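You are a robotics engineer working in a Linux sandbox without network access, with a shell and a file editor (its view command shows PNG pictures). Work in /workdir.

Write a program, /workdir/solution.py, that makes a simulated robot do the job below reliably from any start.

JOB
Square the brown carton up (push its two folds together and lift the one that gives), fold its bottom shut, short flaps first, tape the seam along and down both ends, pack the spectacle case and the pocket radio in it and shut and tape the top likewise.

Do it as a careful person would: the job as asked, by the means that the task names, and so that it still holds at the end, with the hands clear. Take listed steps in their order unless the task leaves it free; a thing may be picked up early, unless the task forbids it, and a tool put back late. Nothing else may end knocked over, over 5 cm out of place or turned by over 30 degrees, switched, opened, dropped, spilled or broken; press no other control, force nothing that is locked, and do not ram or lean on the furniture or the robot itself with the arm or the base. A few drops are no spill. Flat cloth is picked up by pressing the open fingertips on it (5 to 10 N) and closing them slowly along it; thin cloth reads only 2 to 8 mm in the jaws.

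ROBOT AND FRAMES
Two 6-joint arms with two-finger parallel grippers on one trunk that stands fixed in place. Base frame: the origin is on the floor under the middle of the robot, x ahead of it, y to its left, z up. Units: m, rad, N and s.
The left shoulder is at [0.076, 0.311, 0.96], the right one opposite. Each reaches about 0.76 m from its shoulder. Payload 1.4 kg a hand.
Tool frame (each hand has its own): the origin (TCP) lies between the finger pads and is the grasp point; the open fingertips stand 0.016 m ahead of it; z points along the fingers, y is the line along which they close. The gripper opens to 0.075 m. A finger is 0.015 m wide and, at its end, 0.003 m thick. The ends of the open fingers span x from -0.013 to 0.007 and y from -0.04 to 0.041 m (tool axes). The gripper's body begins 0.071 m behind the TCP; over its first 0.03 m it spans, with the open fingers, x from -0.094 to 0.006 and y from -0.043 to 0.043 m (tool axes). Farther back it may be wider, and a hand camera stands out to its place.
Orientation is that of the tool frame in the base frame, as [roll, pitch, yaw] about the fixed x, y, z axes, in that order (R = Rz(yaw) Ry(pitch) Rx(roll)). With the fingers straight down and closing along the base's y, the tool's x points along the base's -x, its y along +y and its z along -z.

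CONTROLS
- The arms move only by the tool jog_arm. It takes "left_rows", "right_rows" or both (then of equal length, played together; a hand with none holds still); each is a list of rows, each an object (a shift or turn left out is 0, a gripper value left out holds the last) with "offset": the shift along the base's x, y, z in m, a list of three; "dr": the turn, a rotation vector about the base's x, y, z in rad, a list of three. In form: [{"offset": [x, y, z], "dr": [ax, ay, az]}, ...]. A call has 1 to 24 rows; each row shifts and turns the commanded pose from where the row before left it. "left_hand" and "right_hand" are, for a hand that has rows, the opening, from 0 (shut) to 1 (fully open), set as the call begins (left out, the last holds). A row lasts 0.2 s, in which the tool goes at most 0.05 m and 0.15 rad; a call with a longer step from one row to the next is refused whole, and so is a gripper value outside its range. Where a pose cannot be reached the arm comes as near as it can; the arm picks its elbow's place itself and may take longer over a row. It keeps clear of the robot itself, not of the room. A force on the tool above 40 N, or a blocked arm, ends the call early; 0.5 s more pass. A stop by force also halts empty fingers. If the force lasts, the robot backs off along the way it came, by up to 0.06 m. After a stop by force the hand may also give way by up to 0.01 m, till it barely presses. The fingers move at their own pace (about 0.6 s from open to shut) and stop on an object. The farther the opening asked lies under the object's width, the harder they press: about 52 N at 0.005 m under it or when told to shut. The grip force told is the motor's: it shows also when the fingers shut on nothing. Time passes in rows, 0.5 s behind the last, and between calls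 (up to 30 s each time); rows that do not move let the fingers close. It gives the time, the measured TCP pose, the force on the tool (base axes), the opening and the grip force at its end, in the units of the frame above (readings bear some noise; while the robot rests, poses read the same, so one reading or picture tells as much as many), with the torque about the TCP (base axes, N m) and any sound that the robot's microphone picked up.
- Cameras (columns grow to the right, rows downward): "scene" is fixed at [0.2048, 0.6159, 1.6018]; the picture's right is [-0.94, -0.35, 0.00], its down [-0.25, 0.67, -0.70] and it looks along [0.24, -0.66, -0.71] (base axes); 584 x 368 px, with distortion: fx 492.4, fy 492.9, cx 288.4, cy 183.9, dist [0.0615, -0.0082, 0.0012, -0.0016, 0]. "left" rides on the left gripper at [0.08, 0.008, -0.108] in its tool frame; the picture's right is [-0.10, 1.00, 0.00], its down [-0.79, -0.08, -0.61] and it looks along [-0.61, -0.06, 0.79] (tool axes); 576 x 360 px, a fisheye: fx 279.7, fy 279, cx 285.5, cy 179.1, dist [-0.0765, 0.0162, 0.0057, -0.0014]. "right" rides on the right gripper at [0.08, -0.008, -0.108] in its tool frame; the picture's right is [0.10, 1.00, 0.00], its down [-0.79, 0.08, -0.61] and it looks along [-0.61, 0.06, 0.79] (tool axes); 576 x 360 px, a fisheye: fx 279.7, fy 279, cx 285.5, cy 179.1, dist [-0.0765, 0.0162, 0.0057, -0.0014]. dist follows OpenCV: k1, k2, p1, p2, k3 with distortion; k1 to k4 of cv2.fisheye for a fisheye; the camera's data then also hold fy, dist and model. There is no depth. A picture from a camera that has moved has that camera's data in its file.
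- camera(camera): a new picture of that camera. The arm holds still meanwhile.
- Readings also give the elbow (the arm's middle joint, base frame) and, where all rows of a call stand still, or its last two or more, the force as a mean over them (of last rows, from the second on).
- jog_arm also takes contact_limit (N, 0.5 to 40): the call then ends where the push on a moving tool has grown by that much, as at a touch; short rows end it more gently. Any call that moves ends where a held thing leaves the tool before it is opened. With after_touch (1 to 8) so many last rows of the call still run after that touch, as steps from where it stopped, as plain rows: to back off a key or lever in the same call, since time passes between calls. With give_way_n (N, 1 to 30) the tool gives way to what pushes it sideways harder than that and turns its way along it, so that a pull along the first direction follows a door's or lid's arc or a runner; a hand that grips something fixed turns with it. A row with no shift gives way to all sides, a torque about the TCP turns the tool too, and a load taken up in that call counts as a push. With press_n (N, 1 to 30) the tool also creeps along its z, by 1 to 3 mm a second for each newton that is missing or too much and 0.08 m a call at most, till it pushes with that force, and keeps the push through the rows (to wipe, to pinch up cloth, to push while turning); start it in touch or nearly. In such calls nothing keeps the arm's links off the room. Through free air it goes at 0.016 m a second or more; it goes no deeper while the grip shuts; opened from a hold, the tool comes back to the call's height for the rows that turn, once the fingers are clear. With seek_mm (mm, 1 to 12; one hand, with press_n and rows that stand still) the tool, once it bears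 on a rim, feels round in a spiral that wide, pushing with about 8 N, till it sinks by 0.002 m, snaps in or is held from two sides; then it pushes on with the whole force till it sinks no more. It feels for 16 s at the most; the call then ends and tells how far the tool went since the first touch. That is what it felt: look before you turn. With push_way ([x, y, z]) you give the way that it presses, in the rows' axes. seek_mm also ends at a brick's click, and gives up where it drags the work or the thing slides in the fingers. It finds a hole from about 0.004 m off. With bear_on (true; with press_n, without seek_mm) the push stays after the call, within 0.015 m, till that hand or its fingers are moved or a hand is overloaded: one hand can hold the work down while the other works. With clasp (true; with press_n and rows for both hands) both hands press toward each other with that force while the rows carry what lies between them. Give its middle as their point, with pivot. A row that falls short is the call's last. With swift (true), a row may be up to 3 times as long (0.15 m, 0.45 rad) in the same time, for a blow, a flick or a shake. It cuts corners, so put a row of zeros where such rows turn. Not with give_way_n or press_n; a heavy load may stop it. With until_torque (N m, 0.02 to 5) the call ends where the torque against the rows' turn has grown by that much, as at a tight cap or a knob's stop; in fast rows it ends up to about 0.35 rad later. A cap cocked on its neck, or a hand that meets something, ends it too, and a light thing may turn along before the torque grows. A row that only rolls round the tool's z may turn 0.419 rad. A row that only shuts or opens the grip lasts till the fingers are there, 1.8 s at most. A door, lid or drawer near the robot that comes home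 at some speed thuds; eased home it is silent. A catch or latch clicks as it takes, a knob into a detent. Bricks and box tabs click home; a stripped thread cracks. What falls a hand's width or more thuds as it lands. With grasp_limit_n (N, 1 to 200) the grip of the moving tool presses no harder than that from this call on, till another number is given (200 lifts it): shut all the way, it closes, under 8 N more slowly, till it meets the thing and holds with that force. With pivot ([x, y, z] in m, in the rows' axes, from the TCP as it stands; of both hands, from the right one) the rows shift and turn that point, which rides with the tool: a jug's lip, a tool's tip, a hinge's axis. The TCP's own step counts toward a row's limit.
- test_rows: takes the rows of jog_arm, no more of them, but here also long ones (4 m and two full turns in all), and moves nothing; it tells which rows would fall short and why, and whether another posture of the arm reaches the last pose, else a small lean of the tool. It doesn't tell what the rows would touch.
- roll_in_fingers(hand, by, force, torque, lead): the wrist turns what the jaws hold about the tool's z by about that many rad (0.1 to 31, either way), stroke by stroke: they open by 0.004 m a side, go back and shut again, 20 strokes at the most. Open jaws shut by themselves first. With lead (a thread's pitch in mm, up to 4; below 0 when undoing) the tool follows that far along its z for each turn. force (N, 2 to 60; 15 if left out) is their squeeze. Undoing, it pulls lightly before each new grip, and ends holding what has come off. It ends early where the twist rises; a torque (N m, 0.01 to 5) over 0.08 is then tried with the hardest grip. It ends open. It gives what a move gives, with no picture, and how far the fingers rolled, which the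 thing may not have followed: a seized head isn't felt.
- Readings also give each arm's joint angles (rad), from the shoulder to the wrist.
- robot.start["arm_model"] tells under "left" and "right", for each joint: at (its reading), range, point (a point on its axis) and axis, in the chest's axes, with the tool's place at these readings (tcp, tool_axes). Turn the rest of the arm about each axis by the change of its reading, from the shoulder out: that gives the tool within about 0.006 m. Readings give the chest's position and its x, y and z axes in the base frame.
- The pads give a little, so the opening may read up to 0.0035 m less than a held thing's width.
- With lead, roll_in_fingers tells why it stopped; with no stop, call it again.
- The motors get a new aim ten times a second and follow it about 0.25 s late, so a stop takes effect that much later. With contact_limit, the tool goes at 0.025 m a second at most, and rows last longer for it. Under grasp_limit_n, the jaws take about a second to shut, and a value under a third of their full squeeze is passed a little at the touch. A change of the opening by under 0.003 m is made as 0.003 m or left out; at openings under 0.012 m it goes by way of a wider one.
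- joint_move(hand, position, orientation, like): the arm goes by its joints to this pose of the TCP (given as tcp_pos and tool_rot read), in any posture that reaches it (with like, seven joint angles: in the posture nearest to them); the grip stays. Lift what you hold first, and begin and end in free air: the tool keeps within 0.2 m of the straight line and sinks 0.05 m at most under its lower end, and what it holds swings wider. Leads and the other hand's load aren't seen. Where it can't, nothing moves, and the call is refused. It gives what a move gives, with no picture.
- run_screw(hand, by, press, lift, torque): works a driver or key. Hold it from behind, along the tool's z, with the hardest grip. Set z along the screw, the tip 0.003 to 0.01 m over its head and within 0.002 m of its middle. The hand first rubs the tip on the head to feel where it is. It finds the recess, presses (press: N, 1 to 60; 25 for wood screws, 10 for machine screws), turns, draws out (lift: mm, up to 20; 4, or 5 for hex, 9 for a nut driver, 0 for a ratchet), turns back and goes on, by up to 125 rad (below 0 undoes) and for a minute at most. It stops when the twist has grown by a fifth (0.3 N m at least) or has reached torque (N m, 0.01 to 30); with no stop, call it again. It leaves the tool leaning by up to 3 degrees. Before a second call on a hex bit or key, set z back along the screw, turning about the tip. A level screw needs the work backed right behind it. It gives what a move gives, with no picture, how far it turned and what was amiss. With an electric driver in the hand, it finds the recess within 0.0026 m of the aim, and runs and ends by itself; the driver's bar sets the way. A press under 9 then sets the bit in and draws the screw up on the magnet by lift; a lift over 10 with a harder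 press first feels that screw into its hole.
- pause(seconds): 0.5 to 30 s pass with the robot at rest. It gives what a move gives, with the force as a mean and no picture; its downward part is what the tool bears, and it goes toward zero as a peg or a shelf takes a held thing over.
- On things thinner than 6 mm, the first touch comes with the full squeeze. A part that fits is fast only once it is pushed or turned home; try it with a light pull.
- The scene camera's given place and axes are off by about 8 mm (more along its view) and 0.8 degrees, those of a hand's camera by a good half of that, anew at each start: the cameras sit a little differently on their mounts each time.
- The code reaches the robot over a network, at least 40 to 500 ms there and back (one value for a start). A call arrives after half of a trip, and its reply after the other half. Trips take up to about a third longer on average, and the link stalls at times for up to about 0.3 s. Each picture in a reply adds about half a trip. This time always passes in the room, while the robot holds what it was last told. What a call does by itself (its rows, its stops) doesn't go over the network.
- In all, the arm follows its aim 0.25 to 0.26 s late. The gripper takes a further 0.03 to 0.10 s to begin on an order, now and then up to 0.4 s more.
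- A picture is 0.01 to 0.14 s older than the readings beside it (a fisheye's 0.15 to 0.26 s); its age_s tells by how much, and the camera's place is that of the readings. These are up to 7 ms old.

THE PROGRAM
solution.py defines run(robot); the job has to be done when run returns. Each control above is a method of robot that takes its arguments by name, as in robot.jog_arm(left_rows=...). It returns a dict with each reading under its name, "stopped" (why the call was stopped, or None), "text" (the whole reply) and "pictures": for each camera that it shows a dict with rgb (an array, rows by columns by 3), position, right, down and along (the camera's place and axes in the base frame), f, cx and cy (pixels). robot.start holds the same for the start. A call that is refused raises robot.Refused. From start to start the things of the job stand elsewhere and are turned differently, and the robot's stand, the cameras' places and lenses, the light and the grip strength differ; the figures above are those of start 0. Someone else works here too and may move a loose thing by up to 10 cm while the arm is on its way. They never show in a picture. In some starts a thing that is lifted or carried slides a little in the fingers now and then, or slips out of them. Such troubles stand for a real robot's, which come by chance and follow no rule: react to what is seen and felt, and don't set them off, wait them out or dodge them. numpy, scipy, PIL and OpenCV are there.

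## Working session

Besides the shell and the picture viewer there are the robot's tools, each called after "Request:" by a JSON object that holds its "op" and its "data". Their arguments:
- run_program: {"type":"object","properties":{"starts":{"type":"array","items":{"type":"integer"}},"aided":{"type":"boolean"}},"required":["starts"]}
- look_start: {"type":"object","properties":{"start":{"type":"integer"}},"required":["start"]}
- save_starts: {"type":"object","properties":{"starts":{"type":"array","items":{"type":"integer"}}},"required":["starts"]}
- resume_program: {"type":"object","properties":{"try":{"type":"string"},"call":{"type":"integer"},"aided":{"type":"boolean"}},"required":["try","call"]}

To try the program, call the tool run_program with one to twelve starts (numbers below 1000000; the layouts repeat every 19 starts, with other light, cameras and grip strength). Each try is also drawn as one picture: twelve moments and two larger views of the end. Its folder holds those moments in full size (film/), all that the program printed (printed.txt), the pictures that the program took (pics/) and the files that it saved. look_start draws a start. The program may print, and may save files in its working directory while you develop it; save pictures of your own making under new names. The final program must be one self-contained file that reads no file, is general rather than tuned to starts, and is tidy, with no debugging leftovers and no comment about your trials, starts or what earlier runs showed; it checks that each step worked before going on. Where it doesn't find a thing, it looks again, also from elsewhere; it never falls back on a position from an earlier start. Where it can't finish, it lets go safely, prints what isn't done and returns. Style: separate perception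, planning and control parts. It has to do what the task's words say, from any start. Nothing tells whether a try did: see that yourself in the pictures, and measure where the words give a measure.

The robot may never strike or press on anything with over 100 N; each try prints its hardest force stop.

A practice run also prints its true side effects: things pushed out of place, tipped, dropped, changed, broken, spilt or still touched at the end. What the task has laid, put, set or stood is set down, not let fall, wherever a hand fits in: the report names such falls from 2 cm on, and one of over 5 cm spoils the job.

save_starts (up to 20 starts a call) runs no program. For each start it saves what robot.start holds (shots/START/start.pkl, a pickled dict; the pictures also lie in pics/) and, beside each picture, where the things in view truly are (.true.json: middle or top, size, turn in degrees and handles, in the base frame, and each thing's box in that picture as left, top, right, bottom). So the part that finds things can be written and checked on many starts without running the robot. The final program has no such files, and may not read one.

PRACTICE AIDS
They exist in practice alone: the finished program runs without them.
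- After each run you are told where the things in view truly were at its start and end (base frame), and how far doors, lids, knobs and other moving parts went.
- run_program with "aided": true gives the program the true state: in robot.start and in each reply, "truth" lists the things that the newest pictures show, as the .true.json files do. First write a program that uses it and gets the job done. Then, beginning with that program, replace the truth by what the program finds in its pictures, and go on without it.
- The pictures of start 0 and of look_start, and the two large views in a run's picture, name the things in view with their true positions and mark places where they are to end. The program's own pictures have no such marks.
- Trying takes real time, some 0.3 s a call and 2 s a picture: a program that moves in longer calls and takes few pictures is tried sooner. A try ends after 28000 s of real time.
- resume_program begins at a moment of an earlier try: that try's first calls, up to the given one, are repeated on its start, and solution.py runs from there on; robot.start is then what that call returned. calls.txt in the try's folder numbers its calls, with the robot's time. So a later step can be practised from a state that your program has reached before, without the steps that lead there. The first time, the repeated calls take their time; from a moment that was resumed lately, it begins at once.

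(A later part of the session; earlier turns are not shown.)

```bash
cd /workdir; cat dev/src/1_* dev/src/2_* dev/src/3_*
```

```text
"""Squares up a flat carton, tapes its bottom shut, packs it and tapes its top shut, with two arms.

Lengths are in metres, forces in newtons; angles are in degrees unless they belong to a joint or a rotation vector.
The parts, in order: geometry, the robot's model, the things' models, perception, planning, control, skills, the job.
"""
from collections import namedtuple
from dataclasses import dataclass, field, replace

import cv2
import numpy as np
from scipy.spatial.transform import Rotation


class Trouble(Exception):
    """A step did not come out as it should."""


class Halted(Trouble):
    """The robot ended a move early."""


# ======================================================================================================================
# Geometry
# ======================================================================================================================
UP = np.array([0.0, 0.0, 1.0])
ZERO = np.zeros(3)
TABLE = 0.735
Box = namedtuple('Box', 'centre axes half')


def norm(v):
    return np.linalg.norm(v, axis=-1)


def unit(v):
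    return np.asarray(v, float) / (norm(v)[..., None] + 1e-12)


def cos(degrees):
    return np.cos(np.radians(degrees))


def sin(degrees):
    return np.sin(np.radians(degrees))


def wrap(degrees, period=360):
    return (degrees + period / 2) % period - period / 2


def heading(degrees):
    return np.array([cos(degrees), sin(degrees), 0.0])


def bearing(v):
    return np.degrees(np.arctan2(v[1], v[0]))


def about(axis, radians):
    """Rotation matrices about the x (0), y (1) or z (2) axis."""
    radians = np.asarray(radians, float)
    i, j = (axis + 1) % 3, (axis + 2) % 3
    m = np.zeros(radians.shape + (3, 3))
    m[..., axis, axis] = 1
    m[..., i, i] = m[..., j, j] = np.cos(radians)
    m[..., j, i] = np.sin(radians)
    m[..., i, j] = -m[..., j, i]
    return m


def yawed(degrees):
    return about(2, np.radians(degrees))


def turned(vector):
    """Rotation matrices of rotation vectors."""
    vector = np.array(vector, float)
    return Rotation.from_rotvec(vector.reshape(-1, 3)).as_matrix().reshape(vector.shape + (3,))


def turn_between(a, b):
    return Rotation.from_matrix(b @ np.swapaxes(a, -1, -2)).as_rotvec()


def frame(z, x):
    """The axes whose z is given and whose x is as near to the given one as can be."""
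    z = unit(z)
    y = unit(np.cross(z, x))
    return np.stack([np.cross(y, z), y, z], -1)


def tool(yaw, tilt, roll=0):
    """Tool axes: fingers down, then rolled about themselves and swung out by tilt toward the heading yaw."""
    return yawed(yaw) @ about(1, -np.radians(tilt)) @ yawed(roll) @ np.diag([-1.0, 1.0, -1.0])


def span(low, high):
    return Box(np.add(low, high) / 2, np.eye(3), np.subtract(high, low) / 2)


def placed(boxes, origin, axes):
    return [Box(origin + axes @ b.centre, axes @ b.axes, b.half) for b in boxes]


def box_distance(points, boxes):
    """Signed distance from each point to the nearest box."""
    nearest = np.full(points.shape[:-1], 9.0)
    for box in boxes:
        d = np.abs((points - box.centre) @ box.axes) - box.half
        nearest = np.minimum(nearest, norm(np.maximum(d, 0)) + np.minimum(d.max(-1), 0))
    return nearest


def plan_distance(a, b):
    """How far two boxes lie apart as seen from above; below 0 by how much they overlap."""
    ways = np.vstack([a.axes.T, b.axes.T]) * [1, 1, 0]
    ways = unit(ways[norm(ways) > 0.5])
    return (np.abs(ways @ (a.centre - b.centre)) - np.abs(ways @ a.axes) @ a.half - np.abs(ways @ b.axes) @ b.half).max()


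def sphere_distance(points, spheres):
    """Distance from each point to the nearest sphere; a sphere is a row x, y, z, radius."""
    centres = spheres[:, :3]
    squares = (points ** 2).sum(-1)[..., None] - 2 * points @ centres.T + (centres ** 2).sum(-1)
    return (np.sqrt(np.maximum(squares, 0)) - spheres[:, 3]).min(-1)


def maximise(score, start, spread, count=64, rounds=8):
    """Cross-entropy search; score takes rows of parameters. Gives the best score and its parameters."""
    rng = np.random.default_rng(0)
    mean, spread = np.array(start, float), np.array(spread, float)
    best = (-np.inf, mean)
    for _ in range(rounds):
        trials = mean + spread * rng.normal(size=(count, len(mean)))
        trials[0] = best[1]
        scores = score(trials)
        elite = np.argsort(-scores)[:count // 8]
        best = (scores[elite[0]], trials[elite[0]])
        mean, spread = trials[elite].mean(0), 0.7 * trials[elite].std(0) + 0.3 * spread
    return best


# ======================================================================================================================
# The robot's model
# ======================================================================================================================
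HANDS = ('left', 'right')
OTHER = {'left': 'right', 'right': 'left'}
SIDES = {'left': -1, 'right': 1}
OPEN = 0.075
TIP = np.array([-0.003, 0.0, 0.016])
TRUNK = span((-0.3, -0.42, 0), (0.15, 0.42, 0.89))


class Arm:
    """Joints: a yaw, three pitches, the wrist's yaw and its roll. At zero the upper arm stands, the rest is level."""
    LOW = np.array([-2.58, -1.536, -1.25, -1.536, -1.5, -2.06])
    HIGH = np.array([2.58, 2.06, 1.483, 1.536, 1.5, 2.06])
    STIFFNESS = np.array([80.0, 80.0, 80.0, 10.0, 10.0, 10.0])
    SHOULDER, UPPER, FORE, WRIST = 0.02, 0.264, np.array([0.245, 0.0, 0.06]), 0.074
    FLANGE = np.array([[0.0, 0.0, 1.0], [0.0, 1.0, 0.0], [-1.0, 0.0, 0.0]])
    TCP = np.array([0.044, 0.0, 0.1663])
    LINK_RADII = np.array([0.036, 0.04, 0.04, 0.045, 0.05])

    def __init__(self, base):
        self.base = np.array(base)

    def chain(self, q):
        """The TCP, the tool's axes, and a point and the direction of each joint's axis."""
        plane = about(2, q[..., 0])
        upper, fore, link = (plane @ about(1, q[..., 1:k].sum(-1)) for k in (2, 3, 4))
        shoulder = self.base + self.SHOULDER * plane[..., 0]
        elbow = shoulder + self.UPPER * upper[..., 2]
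        wrist = elbow + fore @ self.FORE
        flange = wrist + self.WRIST * link[..., 0]
        axes = link @ about(2, q[..., 4]) @ about(0, q[..., 5]) @ self.FLANGE
        points = np.stack([0 * shoulder + self.base, shoulder, elbow, wrist, flange, flange], -2)
        ways = np.stack([plane[..., 2], plane[..., 1], plane[..., 1], plane[..., 1], link[..., 2], axes[..., 2]], -2)
        return flange + axes @ self.TCP, axes, points, ways

    def pose(self, q):
        return self.chain(q)[:2]

    def solve(self, tcp, axes):
        """The joint angles for a pose, and by how much they stay within their ranges."""
        flange = tcp - axes @ self.TCP - self.base
        yaw = np.arctan2(flange[..., 1], flange[..., 0])
        m = about(2, -yaw) @ axes @ self.FLANGE.T
        pitch = np.arctan2(-m[..., 2, 0], m[..., 0, 0])
        out = norm(flange[..., :2]) - self.SHOULDER - self.WRIST * np.cos(pitch)
        up = flange[..., 2] + self.WRIST * np.sin(pitch)
        a, b, c = self.UPPER, norm(self.FORE), np.hypot(out, up)
        bend = np.arccos(np.clip((c * c - a * a - b * b) / (2 * a * b), -1, 1))
        shoulder = np.arctan2(out, up) - np.arctan2(b * np.sin(bend), a + b * np.cos(bend))
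        elbow = bend - np.pi / 2 + np.arctan2(self.FORE[2], self.FORE[0])
        q = np.stack([yaw, shoulder, elbow, wrap(pitch - shoulder - elbow, 2 * np.pi),
                      np.arcsin(np.clip(m[..., 1, 0], -1, 1)), np.arctan2(-m[..., 1, 2], m[..., 1, 1])], -1)
        return q, np.minimum(np.minimum(q - self.LOW, self.HIGH - q).min(-1), 10 * (a + b - c))

    def lead(self, q, at, force):
        """How far the joints' aims must lie ahead of q for the tool's point `at` to push with a force."""
        tcp, axes, points, ways = self.chain(q)
        return np.cross(ways, (tcp + axes @ at)[..., None, :] - points) @ force / self.STIFFNESS

    def spheres(self, q, hand):
        """Spheres round the hand (given in its own frame) and the links, in the base frame."""
        tcp, axes, points, ways = self.chain(q)
        elbow, wrist = points[..., 2, :], points[..., 3, :]
        motor = points[..., 4, :] + 0.055 * ways[..., 4, :]
        links = np.stack([motor] + [wrist + (elbow - wrist) * t for t in np.linspace(0, 1, 4)], -2)
        centres = np.concatenate([tcp[..., None, :] + hand[:, :3] @ np.swapaxes(axes, -1, -2), links], -2)
        radii = np.broadcast_to(np.r_[hand[:, 3], self.LINK_RADII][:, None], centres.shape[:-1] + (1,))
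        return np.concatenate([centres, radii], -1)


ARMS = {'left': Arm((0.06, 0.3, 0.96)), 'right': Arm((0.06, -0.3, 0.96))}


def read_pose(reading, hand):
    return np.array(reading[hand + '_tcp_pos']), Rotation.from_euler('xyz', reading[hand + '_tool_rot']).as_matrix()


def read_joints(reading, hand):
    return ARMS[hand].solve(*read_pose(reading, hand))[0]


def hand_spheres(gap):
    """Spheres that fill the wedge-shaped fingers, the gripper's body and the camera on its stalk."""
    fingers = ((0.0, (-0.022, 0.003), 0.002, 0.003), (-0.02, (-0.043, -0.02, 0.002), 0.005, 0.005),
               (-0.04, (-0.065, -0.035, 0.0), 0.009, 0.008), (-0.058, (-0.083, -0.045, -0.007), 0.015, 0.014))
    spheres = [(x, side * (gap / 2 + y), z, r) for z, xs, y, r in fingers for x in xs for side in (-1, 1)]
    spheres += [(x, y, -0.085, 0.016) for x in (-0.08, -0.045, -0.008) for y in (-0.033, 0, 0.033)]
    spheres += [(-0.044, 0, z, 0.034) for z in (-0.12, -0.15, -0.18)]
    return np.array(spheres + [(0.09, 0, -0.118, 0.018), (0.06, 0, -0.12, 0.008), (0.03, 0, -0.12, 0.008)])


def tip_toward(axes, way):
    """The point of the shut fingertips that first meets a surface lying in that direction."""
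    return TIP + np.array([0.005, 0.002, 0]) * np.clip(way @ axes / 0.25, -1, 1)


def camera_mount(hand):
    """The hand camera's place and its axes (right, down, along) in the tool frame."""
    side = SIDES[hand]
    return np.array([0.08, -0.008 * side, -0.108]), frame([-0.61, 0.06 * side, 0.79], [0.1 * side, 1, 0])


# ======================================================================================================================
# The things' models
# ======================================================================================================================
CARD = 0.0033
HALF_LENGTH, HALF_WIDTH, HALF_HEIGHT, FLAP = 0.11, 0.075, 0.0456, 0.0764
END, SIDE, RIM = HALF_LENGTH + CARD, HALF_WIDTH + CARD, HALF_HEIGHT + CARD
LEFT, RIGHT, NEAR, FAR = range(4)
OUTWARD = np.array([(-1.0, 0, 0), (1.0, 0, 0), (0, -1.0, 0), (0, 1.0, 0)])
HINGE_HEIGHT = np.array([0.0416, 0.0416, HALF_HEIGHT, HALF_HEIGHT])


@dataclass(frozen=True)
class Thing:
    """Something on the table. It is made of boxes (`parts`) with rounded edges and shows in one `colour`.

    `leeway` is how far each of its parameters may be off. `probes` are points in its own level frame, each set with
    the colour that it shows.
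    """
    x: float
    y: float
    yaw: float

    rounding = 0.0
    leeway = (0.05, 0.05, 20.0)

    @property
    def place(self):
        return np.array([self.x, self.y, 0.0])

    @property
    def along(self):
        return heading(self.yaw)

    @property
    def across(self):
        return heading(self.yaw + 90)

    @property
    def axes(self):
        return yawed(self.yaw)

    def at(self, place, yaw):
        return replace(self, x=place[0], y=place[1], yaw=yaw)

    def toward(self, other, share):
        return self.at(self.place + share * (other.place - self.place), self.yaw + share * (other.yaw - self.yaw))

    def apart(self, other):
        """How far the other lies from this one, a degree of turn counting as two millimetres."""
        return np.hypot(norm(other.place - self.place), 0.002 * (other.yaw - self.yaw))

    def varied(self, by):
        return replace(self, x=self.x + by[0], y=self.y + by[1], yaw=self.yaw + by[2])

    def hull(self):
        return self.parts()


def lattice(xs, ys, z):
    return np.array([(x, y, z) for x in xs for y in ys])


def ring(half_x, half_y, z):
    return np.vstack([lattice(np.linspace(-half_x, half_x, 7), (-half_y, half_y), z),
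                      lattice((-half_x, half_x), np.linspace(-half_y, half_y, 6)[1:-1], z)])


@dataclass(frozen=True)
class Carton(Thing):
    """The carton, standing or lying on a long wall with one mouth toward the robot.

    Its x axis runs along it to the right, its z axis out of the upper (or near) mouth. `corner` is the angle between
    its walls, `flaps` are the angles by which the flaps of that mouth are folded in, `shut` tells of the other mouth.
    """
    lying: bool = True
    corner: float = 90.0
    flaps: tuple = (0.0, 0.0, 0.0, 0.0)
    shut: bool = False

    name, colour = 'carton', 'brown'

    @property
    def leeway(self):
        corner = 0.1 if self.shut else 12.0 if self.lying and self.corner > 6 else 2.0
        return (0.05, 0.05, 20.0, corner) + (1.0 if self.lying else 10.0,) * 4

    def varied(self, by):
        return replace(super().varied(by), corner=self.corner + by[3], flaps=tuple(np.add(self.flaps, by[4:])))

    def probes(self):
        corners = lattice((-0.85, 0, 0.85), (-0.88, 0, 0.88), 0)
        return [(np.vstack([b.centre + corners * b.half @ b.axes.T for b in self.at(ZERO, 0).parts()]), 'brown')]

    @property
    def axes(self):
        return yawed(self.yaw) @ about(0, np.pi / 2 * self.lying)

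    @property
    def depth(self):
        """From the middle to the lower (or far) end."""
        return RIM if self.shut else HALF_HEIGHT + FLAP

    @property
    def centre(self):
        standing = CARD + HALF_WIDTH * sin(self.corner) if self.lying else self.depth
        return self.place + (TABLE + standing) * UP

    @property
    def top(self):
        return self.centre + RIM * UP

    def folded(self, angles):
        """The carton with some of its flaps, given by wall, at other angles."""
        return replace(self, flaps=tuple(angles.get(wall, angle) for wall, angle in enumerate(self.flaps)))

    def hinge(self, wall):
        """The middle of a wall's inner face and that face's outward normal, in the carton's own frame."""
        slant = np.array([cos(self.corner), sin(self.corner), 0.0])
        if wall in (NEAR, FAR):
            return OUTWARD[wall][1] * HALF_WIDTH * slant, OUTWARD[wall]
        return OUTWARD[wall] * HALF_LENGTH, OUTWARD[wall][0] * np.cross(slant, UP)

    def flap(self, wall, angle, mouth=1):
        """A flap's hinge, its direction from there and its outer face's normal, in the carton's own frame."""
        middle, out = self.hinge(wall)
        way = mouth * UP * cos(angle) - out * sin(angle)
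        return middle + mouth * HINGE_HEIGHT[wall] * UP, way, out * cos(angle) + mouth * UP * sin(angle)

    def on_flap(self, wall, angle, reach, side=0.0):
        """A point on a flap's outer face, `reach` from the hinge and `side` along it, and the face's normal."""
        hinge, way, normal = self.flap(wall, angle)
        point = hinge + reach * way + CARD * normal + side * np.array([wall >= NEAR, wall < NEAR, 0])
        return self.centre + self.axes @ point, self.axes @ normal

    def own_parts(self):
        """For each wall: the wall, its upper flap and its lower one."""
        boxes = []
        for wall in range(4):
            middle, out = self.hinge(wall)
            half = HALF_WIDTH if wall < NEAR else HALF_LENGTH
            boxes.append(Box(middle + out * CARD / 2, frame(out, UP), np.array([HINGE_HEIGHT[wall], half, CARD / 2])))
            for mouth, angle in ((1, self.flaps[wall]), (-1, 90 * self.shut)):
                hinge, way, normal = self.flap(wall, angle, mouth)
                boxes.append(Box(hinge + way * FLAP / 2 + normal * CARD / 2, frame(normal, way),
                                 np.array([FLAP / 2, half - 0.002, CARD / 2])))
        return boxes

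    def parts(self):
        return placed(self.own_parts(), self.centre, self.axes)

    def hull(self):
        rise = HALF_HEIGHT + CARD + FLAP * max(cos(min(self.flaps)), 0)
        half = np.array([END + HALF_WIDTH * abs(cos(self.corner)), HALF_WIDTH * sin(self.corner) + CARD,
                         (rise + self.depth) / 2])
        return placed([Box((rise - self.depth) / 2 * UP, np.eye(3), half)], self.centre, self.axes)


@dataclass(frozen=True)
class Item(Thing):
    """A block-shaped thing that stands on a surface at height `base`; its x axis is its long one."""
    base: float = TABLE + 0.004
    lean: float = 0.0

    WEIGHT, MASS_CENTRE = 1.2, ZERO

    @property
    def centre(self):
        return self.place + (self.base + self.half[2]) * UP

    @property
    def axes(self):
        return yawed(self.yaw) @ about(0, np.radians(self.lean))

    @classmethod
    def own_spheres(cls):
        length, width, height = cls.half
        radius = min(width, height)
        corners = np.vstack([lattice(np.linspace(-1, 1, 4), (-1, 1), z) for z in (-1, 1)]) * np.subtract(cls.half, radius)
        return np.unique(np.column_stack([corners, np.full(len(corners), radius)]), axis=0)

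    def parts(self):
        return [Box(self.centre, self.axes, np.array(self.half))]

    def probes(self):
        top = lattice(np.linspace(-0.88, 0.88, 9), (-0.6, 0, 0.6), 2) * self.half
        return [(top + (self.base - 0.4 * self.rounding) * UP, self.colour)]


class Case(Item):
    name, colour, half, rounding, width = 'spectacle case', 'red', (0.075, 0.026, 0.018), 0.0115, 0.052


class Radio(Item):
    name, colour, half, rounding, width = 'pocket radio', 'blue', (0.05, 0.015, 0.0285), 0.004, 0.03


class Tray(Thing):
    name = 'tray'

    def parts(self):
        return [Box(self.place + (TABLE + 0.007) * UP, yawed(self.yaw), np.array([0.11, 0.08, 0.007]))]

    def probes(self):
        return [(ring(0.103, 0.073, TABLE + 0.01), 'dark'), (ring(0.123, 0.093, TABLE + 0.005), 'table')]


class Leaflet(Thing):
    """The folded sheet that stands behind the work like a tent; its origin is the middle of its front foot."""
    name = 'leaflet'

    def parts(self):
        face = Box(np.array([0, 0.052, TABLE + 0.131]), about(0, np.radians(-20)), np.array([0.21, 0.004, 0.141]))
        return placed([face, span((-0.21, 0.09, TABLE), (0.21, 0.193, TABLE + 0.265))], self.place, yawed(self.yaw))

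    def probes(self):
        def on_face(xs, rises):
            return np.array([(x, 0.364 * rise, TABLE + rise) for x in xs for rise in rises])

        margin = [on_face(np.linspace(-0.2, 0.2, 11), [0.008]), on_face((-0.202, 0.202), np.linspace(0.03, 0.24, 6))]
        drawings = on_face(np.add.outer((-0.145, -0.045, 0.055, 0.155), (-0.01, 0.01)).ravel(), (0.055, 0.07, 0.16, 0.175))
        beside = [lattice(np.linspace(-0.2, 0.2, 11), [-0.015], TABLE), lattice((-0.23, 0.23), (0, 0.04, 0.08), TABLE)]
        return [(np.vstack(margin), 'paper'), (drawings, 'brown'), (np.vstack(beside), 'worktop')]


class Gun(Thing):
    """The tape gun on its side. Its origin is where it is gripped, its x axis runs along the handle to the roller."""
    name, colour, rounding, width = 'tape gun', 'bright', 0.003, 0.022

    HEIGHT, WEIGHT = 0.021, 5.0
    ROLL, ROLL_RADIUS = np.array([0.111, 0.027, 0.009]), 0.053
    ROLLER, ROLLER_RADIUS = np.array([0.216, -0.032, 0.008]), 0.012
    MASS_CENTRE = np.array([0.085, 0.018, 0.008])
    HANDLE = span((-0.079, -0.011, -0.007), (0.043, 0.011, 0.023))

    @property
    def centre(self):
        return self.place + (TABLE + self.HEIGHT) * UP

    @classmethod
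    def own_parts(cls):
        """The handle, and the roll as a twelve-sided prism."""
        half = np.array([cls.ROLL_RADIUS * 0.983, cls.ROLL_RADIUS * 0.263 + 0.002, 0.026])
        return [cls.HANDLE] + [Box(cls.ROLL, yawed(a), half) for a in range(0, 180, 30)]

    @classmethod
    def own_spheres(cls):
        spheres = [(x, 0, z, 0.014) for x in (-0.068, -0.035, 0, 0.035) for z in (-0.004, 0.02)]
        spheres += [(*(cls.ROLL + 0.028 * heading(a)), 0.031) for a in range(0, 360, 60)]
        nose = ((0.216, -0.032), (0.193, -0.012), (0.17, -0.002))
        return np.array(spheres + [(x, y, z, 0.013) for x, y in nose for z in (-0.009, 0.025)])

    def parts(self):
        return placed(self.own_parts(), self.centre, self.axes)

    def probes(self):
        top = self.ROLL + (TABLE + self.HEIGHT + 0.026) * UP
        circle = np.array([heading(a) for a in range(0, 360, 30)])
        handle = lattice(np.linspace(-0.072, 0.036, 8), (-0.005, 0.005), TABLE + self.HEIGHT + 0.018)
        return [(np.vstack([handle, top + 0.022 * circle]), 'red'), (top + 0.044 * circle, 'brown')]

    def hull(self):
        body = [self.HANDLE, Box(self.ROLL, np.eye(3), np.array([0.05, 0.05, 0.029])),
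                span((0.14, -0.044, -0.021), (0.228, 0.01, 0.035))]
        return placed(body, self.centre, self.axes)


class World:
    """What is known of the table: the things on it by name, and the x of its front edge."""

    def __init__(self):
        self.things, self.front = {}, None

    @property
    def carton(self):
        return self.things[Carton.name]

    def put(self, thing):
        self.things[thing.name] = thing

    def obstacles(self, *without):
        return [box for name, thing in self.things.items() if name not in without for box in thing.hull()]

    def surroundings(self, *without):
        """All obstacles but the carton."""
        return self.obstacles(Carton.name, *without)
```

```bash
cd /workdir; cat dev/src/4_*
```

```text
# ======================================================================================================================
# Perception
# ======================================================================================================================
def ramp(value, low, high):
    return np.clip((value - low) / (high - low), 0, 1).astype(np.float32)


class View:
    """A picture, sorted into colours, with its camera. `error` is the shift and turn of the camera from its reading.

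    `joints` are those read at the arm that carries the camera, `robot` is spheres round both arms.
    """

    def __init__(self, name, picture, joints, robot, tint):
        self.name, self.lens, self.joints = name, picture, joints
        self.read_place = np.array(picture['position'], float)
        self.read_axes = frame(np.array(picture['along'], float), np.array(picture['right'], float))
        self.error = np.zeros(6)
        red, green, blue = np.moveaxis(np.log(cv2.GaussianBlur(np.float32(picture['rgb']), (0, 0), 0.7) + 4), -1, 0)
        features = np.stack([red - blue, (red + blue) / 2 - green, green], -1)
        self.tint = self.table_tint(features) if tint is None else tint
        warmth, redness, light = np.moveaxis(features - self.tint, -1, 0)
        is_red, smooth = ramp(redness, 0.1, 0.35), cv2.GaussianBlur(warmth, (0, 0), 1.5)
        brown, blue = ramp(warmth, 0.3, 0.7) * (1 - is_red), ramp(warmth, -0.15, -0.55)
        table = ramp(np.abs(smooth), 0.15, 0.09) * ramp(light, -0.9, -0.6) * (1 - is_red)
        grey = np.clip(1 - table - brown - blue - is_red, 0, 1)
        paper = ramp(smooth, 0.08, 0.16) * ramp(warmth, 0.65, 0.5) * ramp(light, -0.25, 0.05)
        self.colours = {'red': is_red, 'blue': blue, 'brown': brown, 'table': table, 'worktop': table + brown,
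                        'tape': ramp(warmth, 1.1, 1.35) * (1 - is_red), 'grey': grey, 'paper': paper,
                        'bright': np.maximum(ramp(warmth, 0.5, 1.0), is_red), 'dark': grey * ramp(light, -0.1, -0.4)}
        rows, columns = np.indices(red.shape)
        within = np.hypot(columns - picture['cx'], rows - picture['cy']) < (278 if name in HANDS else np.inf)
        self.colours['seen'] = cv2.erode(np.float32(within), np.ones((5, 5)), borderValue=0)
        self.colours['clear'] = self.colours['seen'] * (1 - self.shadow_of(robot) * np.float32(grey > 0.4))

    def shadow_of(self, spheres):
        """Where in the picture the spheres may be, given a wide margin."""
        mask = np.zeros(self.lens['rgb'].shape[:2], np.float32)
        rays, radii = spheres[:, :3] - self.read_place, 1.35 * spheres[:, 3] + 0.01
        ahead = (norm(rays) > radii + 0.04) & (unit(rays) @ self.read_axes[:, 2] > 0.35)
        sizes = 1.15 * self.lens['f'] * radii / norm(rays)
        for (column, row), size in zip(self.project(spheres[ahead, :3]), sizes[ahead]):
            cv2.circle(mask, (int(column), int(row)), int(size), 1, -1)
        return mask

    def table_tint(self, features):
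        """The features of the table top: of the cooler part of what is seen in front of the robot."""
        x, y = np.meshgrid(np.linspace(0.36, 0.7, 40), np.linspace(-0.7, 0.3, 90))
        seen = sample(features, self.project(np.stack([x, y, 0 * x + TABLE], -1))).reshape(-1, 3)
        seen = seen[(seen[:, 2] > np.log(50)) & (seen[:, 0] > -0.5)]
        return np.median(seen[seen[:, 0] < np.percentile(seen[:, 0], 8) + 0.08], 0)

    @property
    def place(self):
        return self.read_place + self.error[:3]

    def project(self, points, error=None):
        error = self.error if error is None else error
        ray = (points - self.read_place - error[:3]) @ (turned(error[3:]) @ self.read_axes)
        k, off = self.lens['dist'], norm(ray[..., :2]) + 1e-9
        if self.lens['model'] == 'fisheye':
            angle = np.arctan2(off, ray[..., 2])
            flat = ray[..., :2] * (angle * np.polyval([*k[3::-1], 1], angle ** 2) / off)[..., None]
        else:
            flat = ray[..., :2] / np.maximum(ray[..., 2:], 0.01)
            square = (flat ** 2).sum(-1, keepdims=True)
            decentring = np.array([k[3], k[2]])
            flat = flat * (np.polyval([k[4], k[1], k[0], 1], square) + 2 * (flat @ decentring)[..., None])
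            flat = flat + square * decentring
        return flat * [self.lens['f'], self.lens['fy']] + [self.lens['cx'], self.lens['cy']]

    def shade(self, colour, pixels):
        return sample(self.colours[colour], pixels)

    def hits(self, points, boxes, share=np.inf):
        """Whether the rays toward the points meet a box, within that share of the way to the points."""
        hit = np.zeros(points.shape[:-1], bool)
        for box in boxes:
            start, way = (self.place - box.centre) @ box.axes, (points - self.place) @ box.axes + 1e-12
            a, b = (box.half - start) / way, (-box.half - start) / way
            enter, leave = np.minimum(a, b).max(-1), np.maximum(a, b).min(-1)
            hit |= (enter < leave) & (leave > 0) & (enter < share)
        return hit


def sample(image, pixels):
    pixels = np.asarray(pixels, np.float32)
    flat = np.zeros((-(-pixels.size // 2048) * 1024, 2), np.float32)
    flat[:pixels.size // 2] = pixels.reshape(-1, 2)
    if not len(flat):
        return np.zeros(pixels.shape[:-1] + image.shape[2:])
    values = cv2.remap(image, flat.reshape(-1, 1024, 2), None, cv2.INTER_LINEAR).reshape(len(flat), -1)
    return values[:pixels.size // 2].reshape(pixels.shape[:-1] + image.shape[2:])


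def core_of(thing):
    """The boxes that give the thing's shape when they are padded by its rounding."""
    return [Box(box.centre, box.axes, box.half - thing.rounding) for box in thing.parts()]


def edge_marks(boxes):
    """Points along the boxes' edges, as the number of the box, the place in it (-1 to 1) and the edge's axis."""
    marks = []
    for number, box in enumerate(boxes):
        for axis in range(3):
            count = int(box.half[axis] / 0.004)
            for a, b in ((-1, -1), (-1, 1), (1, -1), (1, 1)):
                marks += [(number, *np.roll([(2 * i + 1) / count - 1, a, b], axis), axis) for i in range(count)]
    marks = np.array(marks)
    return marks[:, 0].astype(int), marks[:, 1:4], marks[:, 4].astype(int)


def mark_points(boxes, numbers, places):
    centres, axes, halves = (np.array(part)[numbers] for part in zip(*boxes))
    return centres + np.einsum('nij,nj->ni', axes, halves * places)


Match = namedtuple('Match', 'marks normals pixels sought')


def match_outline(view, thing, marks, screens, reach):
    """Seeks the thing's outline within `reach` pixels of where the model puts it; the boxes `screens` may hide it."""
    boxes, (numbers, places, edges) = core_of(thing), marks
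    points = mark_points(boxes, numbers, places)
    ways = np.array([box.axes for box in boxes])[numbers, :, edges]
    aside = unit(np.cross(ways, points - view.place)) * norm(points - view.place)[:, None] / view.lens['f']
    aside *= np.where(view.hits(points + 0.3 * aside, boxes), -1, 1)[:, None]
    hit = view.hits(points + np.array([0.3, 2.5, 6, -2.0])[:, None, None] * aside, boxes)
    core, points = view.project(points), points + thing.rounding * unit(aside)
    pixels = view.project(points)
    chosen = np.flatnonzero(~hit[:3].any(0) & hit[3] & (view.shade('seen', pixels) > 0.5))
    chosen = chosen[~view.hits(points[chosen] + 3 * aside[chosen], screens, 0.98)]
    points, pixels, aside = points[chosen], pixels[chosen], aside[chosen]
    normals = unit(view.project(points + 0.001 * ways[chosen]) - pixels) @ np.array([[0, 1.0], [-1, 0]])
    normals *= np.sign(((view.project(points + aside) - pixels) * normals).sum(-1))[:, None]
    steps = np.arange(-reach - 3, reach + 4)
    profile = view.shade(thing.colour, pixels[:, None] + steps[:, None] * normals[:, None])
    windows = np.lib.stride_tricks.sliding_window_view(profile, 7, axis=1)
    fall = windows @ np.array([1, 1, 1, 0, -1, -1, -1]) / 3
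    best = np.argmax(fall - 0.25 * np.abs(steps[3:-3]) / reach, axis=1)
    window, fall = windows[np.arange(len(best)), best], fall[np.arange(len(best)), best]
    drops = np.maximum(-np.diff(window), 0) + 1e-6
    offset = best - reach + drops @ np.arange(-2.5, 3) / drops.sum(-1)
    found = pixels + offset[:, None] * normals
    beyond = found + 4 * normals
    clear = view.shade('clear', beyond) > 0.5
    good = (fall > 0.45) & clear
    return Match(chosen[good], normals[good], (found - pixels + core[chosen])[good], clear.sum())


def mount_shift(hand, views):
    """How far the hand's camera sits off its nominal place, in the tool frame, told by where it sees the open tips."""
    place, axes = camera_mount(hand)
    view, dark = views[0], np.min([view.colours['dark'] for view in views], 0)
    wedge = np.array([(0.002, 0.001, 0.016), (0.002, 0.003, 0.016), (-0.012, 0.004, 0.016), (0.004, 0.001, -0.01),
                      (-0.036, 0.001, -0.01), (-0.036, 0.01, -0.01), (0.004, 0.01, -0.01)])

    def pixels(points, shift=ZERO):
        return view.project(view.place + (points - place - shift) @ axes @ view.read_axes.T)

    slopes, offsets = [np.eye(3) / 0.004], [ZERO]
    for side in (-1, 1):
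        finger = (wedge + [0, OPEN / 2, 0]) * [1, side, 1]
        left, top = np.round(pixels(finger[0])).astype(int) - [16, 10]
        outline = cv2.convexHull(np.round((pixels(finger) - [left, top]) * 16).astype(np.int32))
        pattern = cv2.fillConvexPoly(np.zeros((36, 33), np.uint8), outline, 255, cv2.LINE_AA, 4).astype(np.float32)
        likeness = cv2.matchTemplate(dark[top - 24:top + 60, left - 26:left + 59], pattern, cv2.TM_CCOEFF_NORMED)
        _, best, _, found = cv2.minMaxLoc(likeness)
        if 0.8 < best < 0.995:
            slopes.append(np.array([pixels(finger[0], step) - pixels(finger[0]) for step in np.eye(3) / 1e3]).T * 1e3)
            offsets.append(np.subtract(found, [26, 24]))
    return np.linalg.lstsq(np.vstack(slopes), np.concatenate(offsets), rcond=None)[0]


def likeness(views, probes, poses):
    """For rows of x, y and yaw: how well the probes show their colours, from -0.5 to 1, summed over the views."""
    total = 0
    for points, colour in probes:
        world = points @ np.swapaxes(yawed(poses[:, 2]), 1, 2) + (poses * [1, 1, 0])[:, None]
        for view in views:
            pixels = view.project(world)
            total = total + (1.5 * view.shade(colour, pixels) - 0.5 * view.shade('clear', pixels)).sum(-1)
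    return total / sum(len(points) for points, _ in probes)


def search(views, thing, spread):
    """Where about the views show the thing, given the spread of its x, y and yaw; and how well they show it there."""
    probes, start = thing.probes(), np.array([thing.x, thing.y, thing.yaw])
    poses = start + np.array(spread) * np.random.default_rng(0).uniform(-1, 1, (int(300 + 2e4 * spread[0]), 3))
    poses[0] = start
    scores = likeness(views, probes, poses)
    tops = [maximise(lambda p: likeness(views, probes, p), poses[k], [0.02, 0.02, 12], 48, 6)
            for k in np.argsort(-scores)[:3]]
    score, pose = max(tops, key=lambda top: top[0])
    return (thing.at(pose, pose[2]), score) if score > 1.04 * scores[0] + 0.02 else (thing, scores[0])


def align(view, things):
    """Turns a camera that is not calibrated yet until it roughly sees the things where they are."""
    start = view.error.copy()

    def score(turn):
        view.error = start + np.r_[ZERO, turn]
        return sum(likeness([view], probes, pose)[0] for probes, pose in placed_probes) - 5 * turn @ turn

    placed_probes = [(thing.probes(), np.array([[thing.x, thing.y, thing.yaw]])) for thing in things]
    score(maximise(lambda turns: np.array([score(turn) for turn in turns]), ZERO, [0.035] * 3, 40, 5)[1])


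def front_edge(views):
    """The x at which the table's colour begins."""
    xs = np.arange(0.12, 0.5, 0.004)
    points = lattice(xs, np.linspace(-0.5, 0.1, 40), TABLE).reshape(len(xs), -1, 3)
    cover = sum(view.shade('worktop', view.project(points)).mean(1) for view in views)
    return xs[4 + np.argmax(np.convolve(cover, [1, 1, 1, 1, 0, -1, -1, -1, -1], 'valid'))]


Sighting = namedtuple('Sighting', 'thing agreement doubt')


class Calibration:
    """What the pictures have told of the errors of the readings.

    The state holds, for each arm, the offsets of its six joints and a shift, then the scene camera's shift and turn.
    """
    ARM_SPREAD = [0.01, 0.02, 0.025, 0.05, 0.03, 0.04, 0.004, 0.004, 0.004]
    SPREAD = np.array(2 * ARM_SPREAD + [0.01] * 3 + [0.012] * 3)
    WOBBLE = np.array([0.002] * 3 + [0.007] * 3)

    def __init__(self):
        self.state, self.covariance = np.zeros(24), np.diag(self.SPREAD ** 2)
        self.mount = {hand: ZERO for hand in HANDS}

    def offsets(self, hand):
        return np.split(self.state[9 * HANDS.index(hand):][:9], [6])

    def camera_errors(self, view, states):
        if view.name not in HANDS:
            return states[:, 18:]
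        arm, own = ARMS[view.name], states[:, 9 * HANDS.index(view.name):]
        (tcp, axes), (true_tcp, true_axes) = arm.pose(view.joints), arm.pose(view.joints + own[:, :6])
        place = true_tcp + own[:, 6:9] + true_axes @ ((view.read_place - tcp) @ axes + self.mount[view.name])
        return np.hstack([place - view.read_place, turn_between(axes, true_axes)])

    def correct(self, view):
        view.error = self.camera_errors(view, self.state[None])[0]
        return view

    def fit(self, views, things, screens, reaches=(10, 7, 5, 3, 3)):
        """Fits things and cameras to the outlines together, and learns from it if they agree. Gives the sightings."""
        spreads = [self.WOBBLE * (1 if view.name in HANDS else 0.1) for view in views] + [t.leeway for t in things]
        ends = np.cumsum([24] + [len(spread) for spread in spreads])
        slots = [slice(a, b) for a, b in zip(ends, ends[1:])]
        prior = np.diag(np.r_[np.zeros(24), np.concatenate(spreads) ** -2.0])
        prior[:24, :24] = np.linalg.inv(self.covariance)
        marks = [edge_marks(core_of(thing)) for thing in things]
        x = np.zeros(ends[-1])
        for view, slot in zip(views, slots):
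            x[slot] = view.error - self.camera_errors(view, self.state[None])[0]
        for reach in reaches:
            fitted = [thing.varied(x[slot]) for thing, slot in zip(things, slots[len(views):])]
            slopes, misses, sizes, owners, sought = self.linearise(views, fitted, marks, screens, slots, x, reach)
            step = 0 * x
            for _ in range(4):
                weights = 1 / (1 + ((misses + slopes @ step) / (reach / 3)) ** 2) / sizes ** 2
                information = slopes.T @ (slopes * weights[:, None]) + prior
                step = -np.linalg.solve(information, slopes.T @ (weights * misses) + prior @ x)
            x, misses = x + step, misses + slopes @ step
        covariance = np.linalg.inv(information)
        sightings = []
        for number, (thing, slot) in enumerate(zip(things, slots[len(views):])):
            agreement = np.sum((owners == number) & (np.abs(misses) < 1.5 + 0.3 * sizes)) / (sought[number] + 4)
            sightings.append(Sighting(thing.varied(x[slot]), agreement, np.sqrt(np.trace(covariance[slot, slot][:2, :2]))))
        if sightings[0].agreement > 0.7:
            self.state = self.state + x[:24]
            self.covariance = 0.97 * covariance[:24, :24] + 0.03 * np.diag(self.SPREAD ** 2) / 4
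        return sightings

    def linearise(self, views, things, marks, screens, slots, x, reach):
        """For all outline points that are found: the slopes of their misses, the misses, their scatter and owners."""
        rows, sought = [], np.zeros(len(things))
        shapes = [[core_of(thing.varied(step * 1e-3)) for step in np.diag(thing.leeway)] for thing in things]
        for view, view_slot in zip(views, slots):
            errors = self.camera_errors(view, self.state + x[:24] + np.vstack([np.zeros(24), 1e-5 * np.eye(24)]))
            view.error = errors[0] + x[view_slot]
            for number, (thing, (numbers, places, _), slot) in enumerate(zip(things, marks, slots[len(views):])):
                others = screens + [box for other in things if other is not thing for box in other.hull()]
                match = match_outline(view, thing, marks[number], others, reach)
                sought[number] += match.sought

                def miss(boxes, error=0):
                    points = mark_points(boxes, numbers[match.marks], places[match.marks])
                    return ((view.project(points, view.error + error) - match.pixels) * match.normals).sum(-1)

                core = core_of(thing)
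                here, slopes = miss(core), np.zeros((len(match.marks), len(x)))
                slopes[:, view_slot] = np.array([miss(core, step) - here for step in 1e-5 * np.eye(6)]).T / 1e-5
                slopes[:, :24] = slopes[:, view_slot] @ (errors[1:] - errors[0]).T / 1e-5
                slopes[:, slot] = np.array([miss(boxes) - here for boxes in shapes[number]]).T * 1e3 / thing.leeway
                size = 2 * np.hypot(0.6, 0.001 * view.lens['f'] / norm(thing.centre - view.place))
                rows.append((slopes, here, 0 * here + size, 0 * here + number))
        return *(np.concatenate(part) for part in zip(*rows)), sought
```

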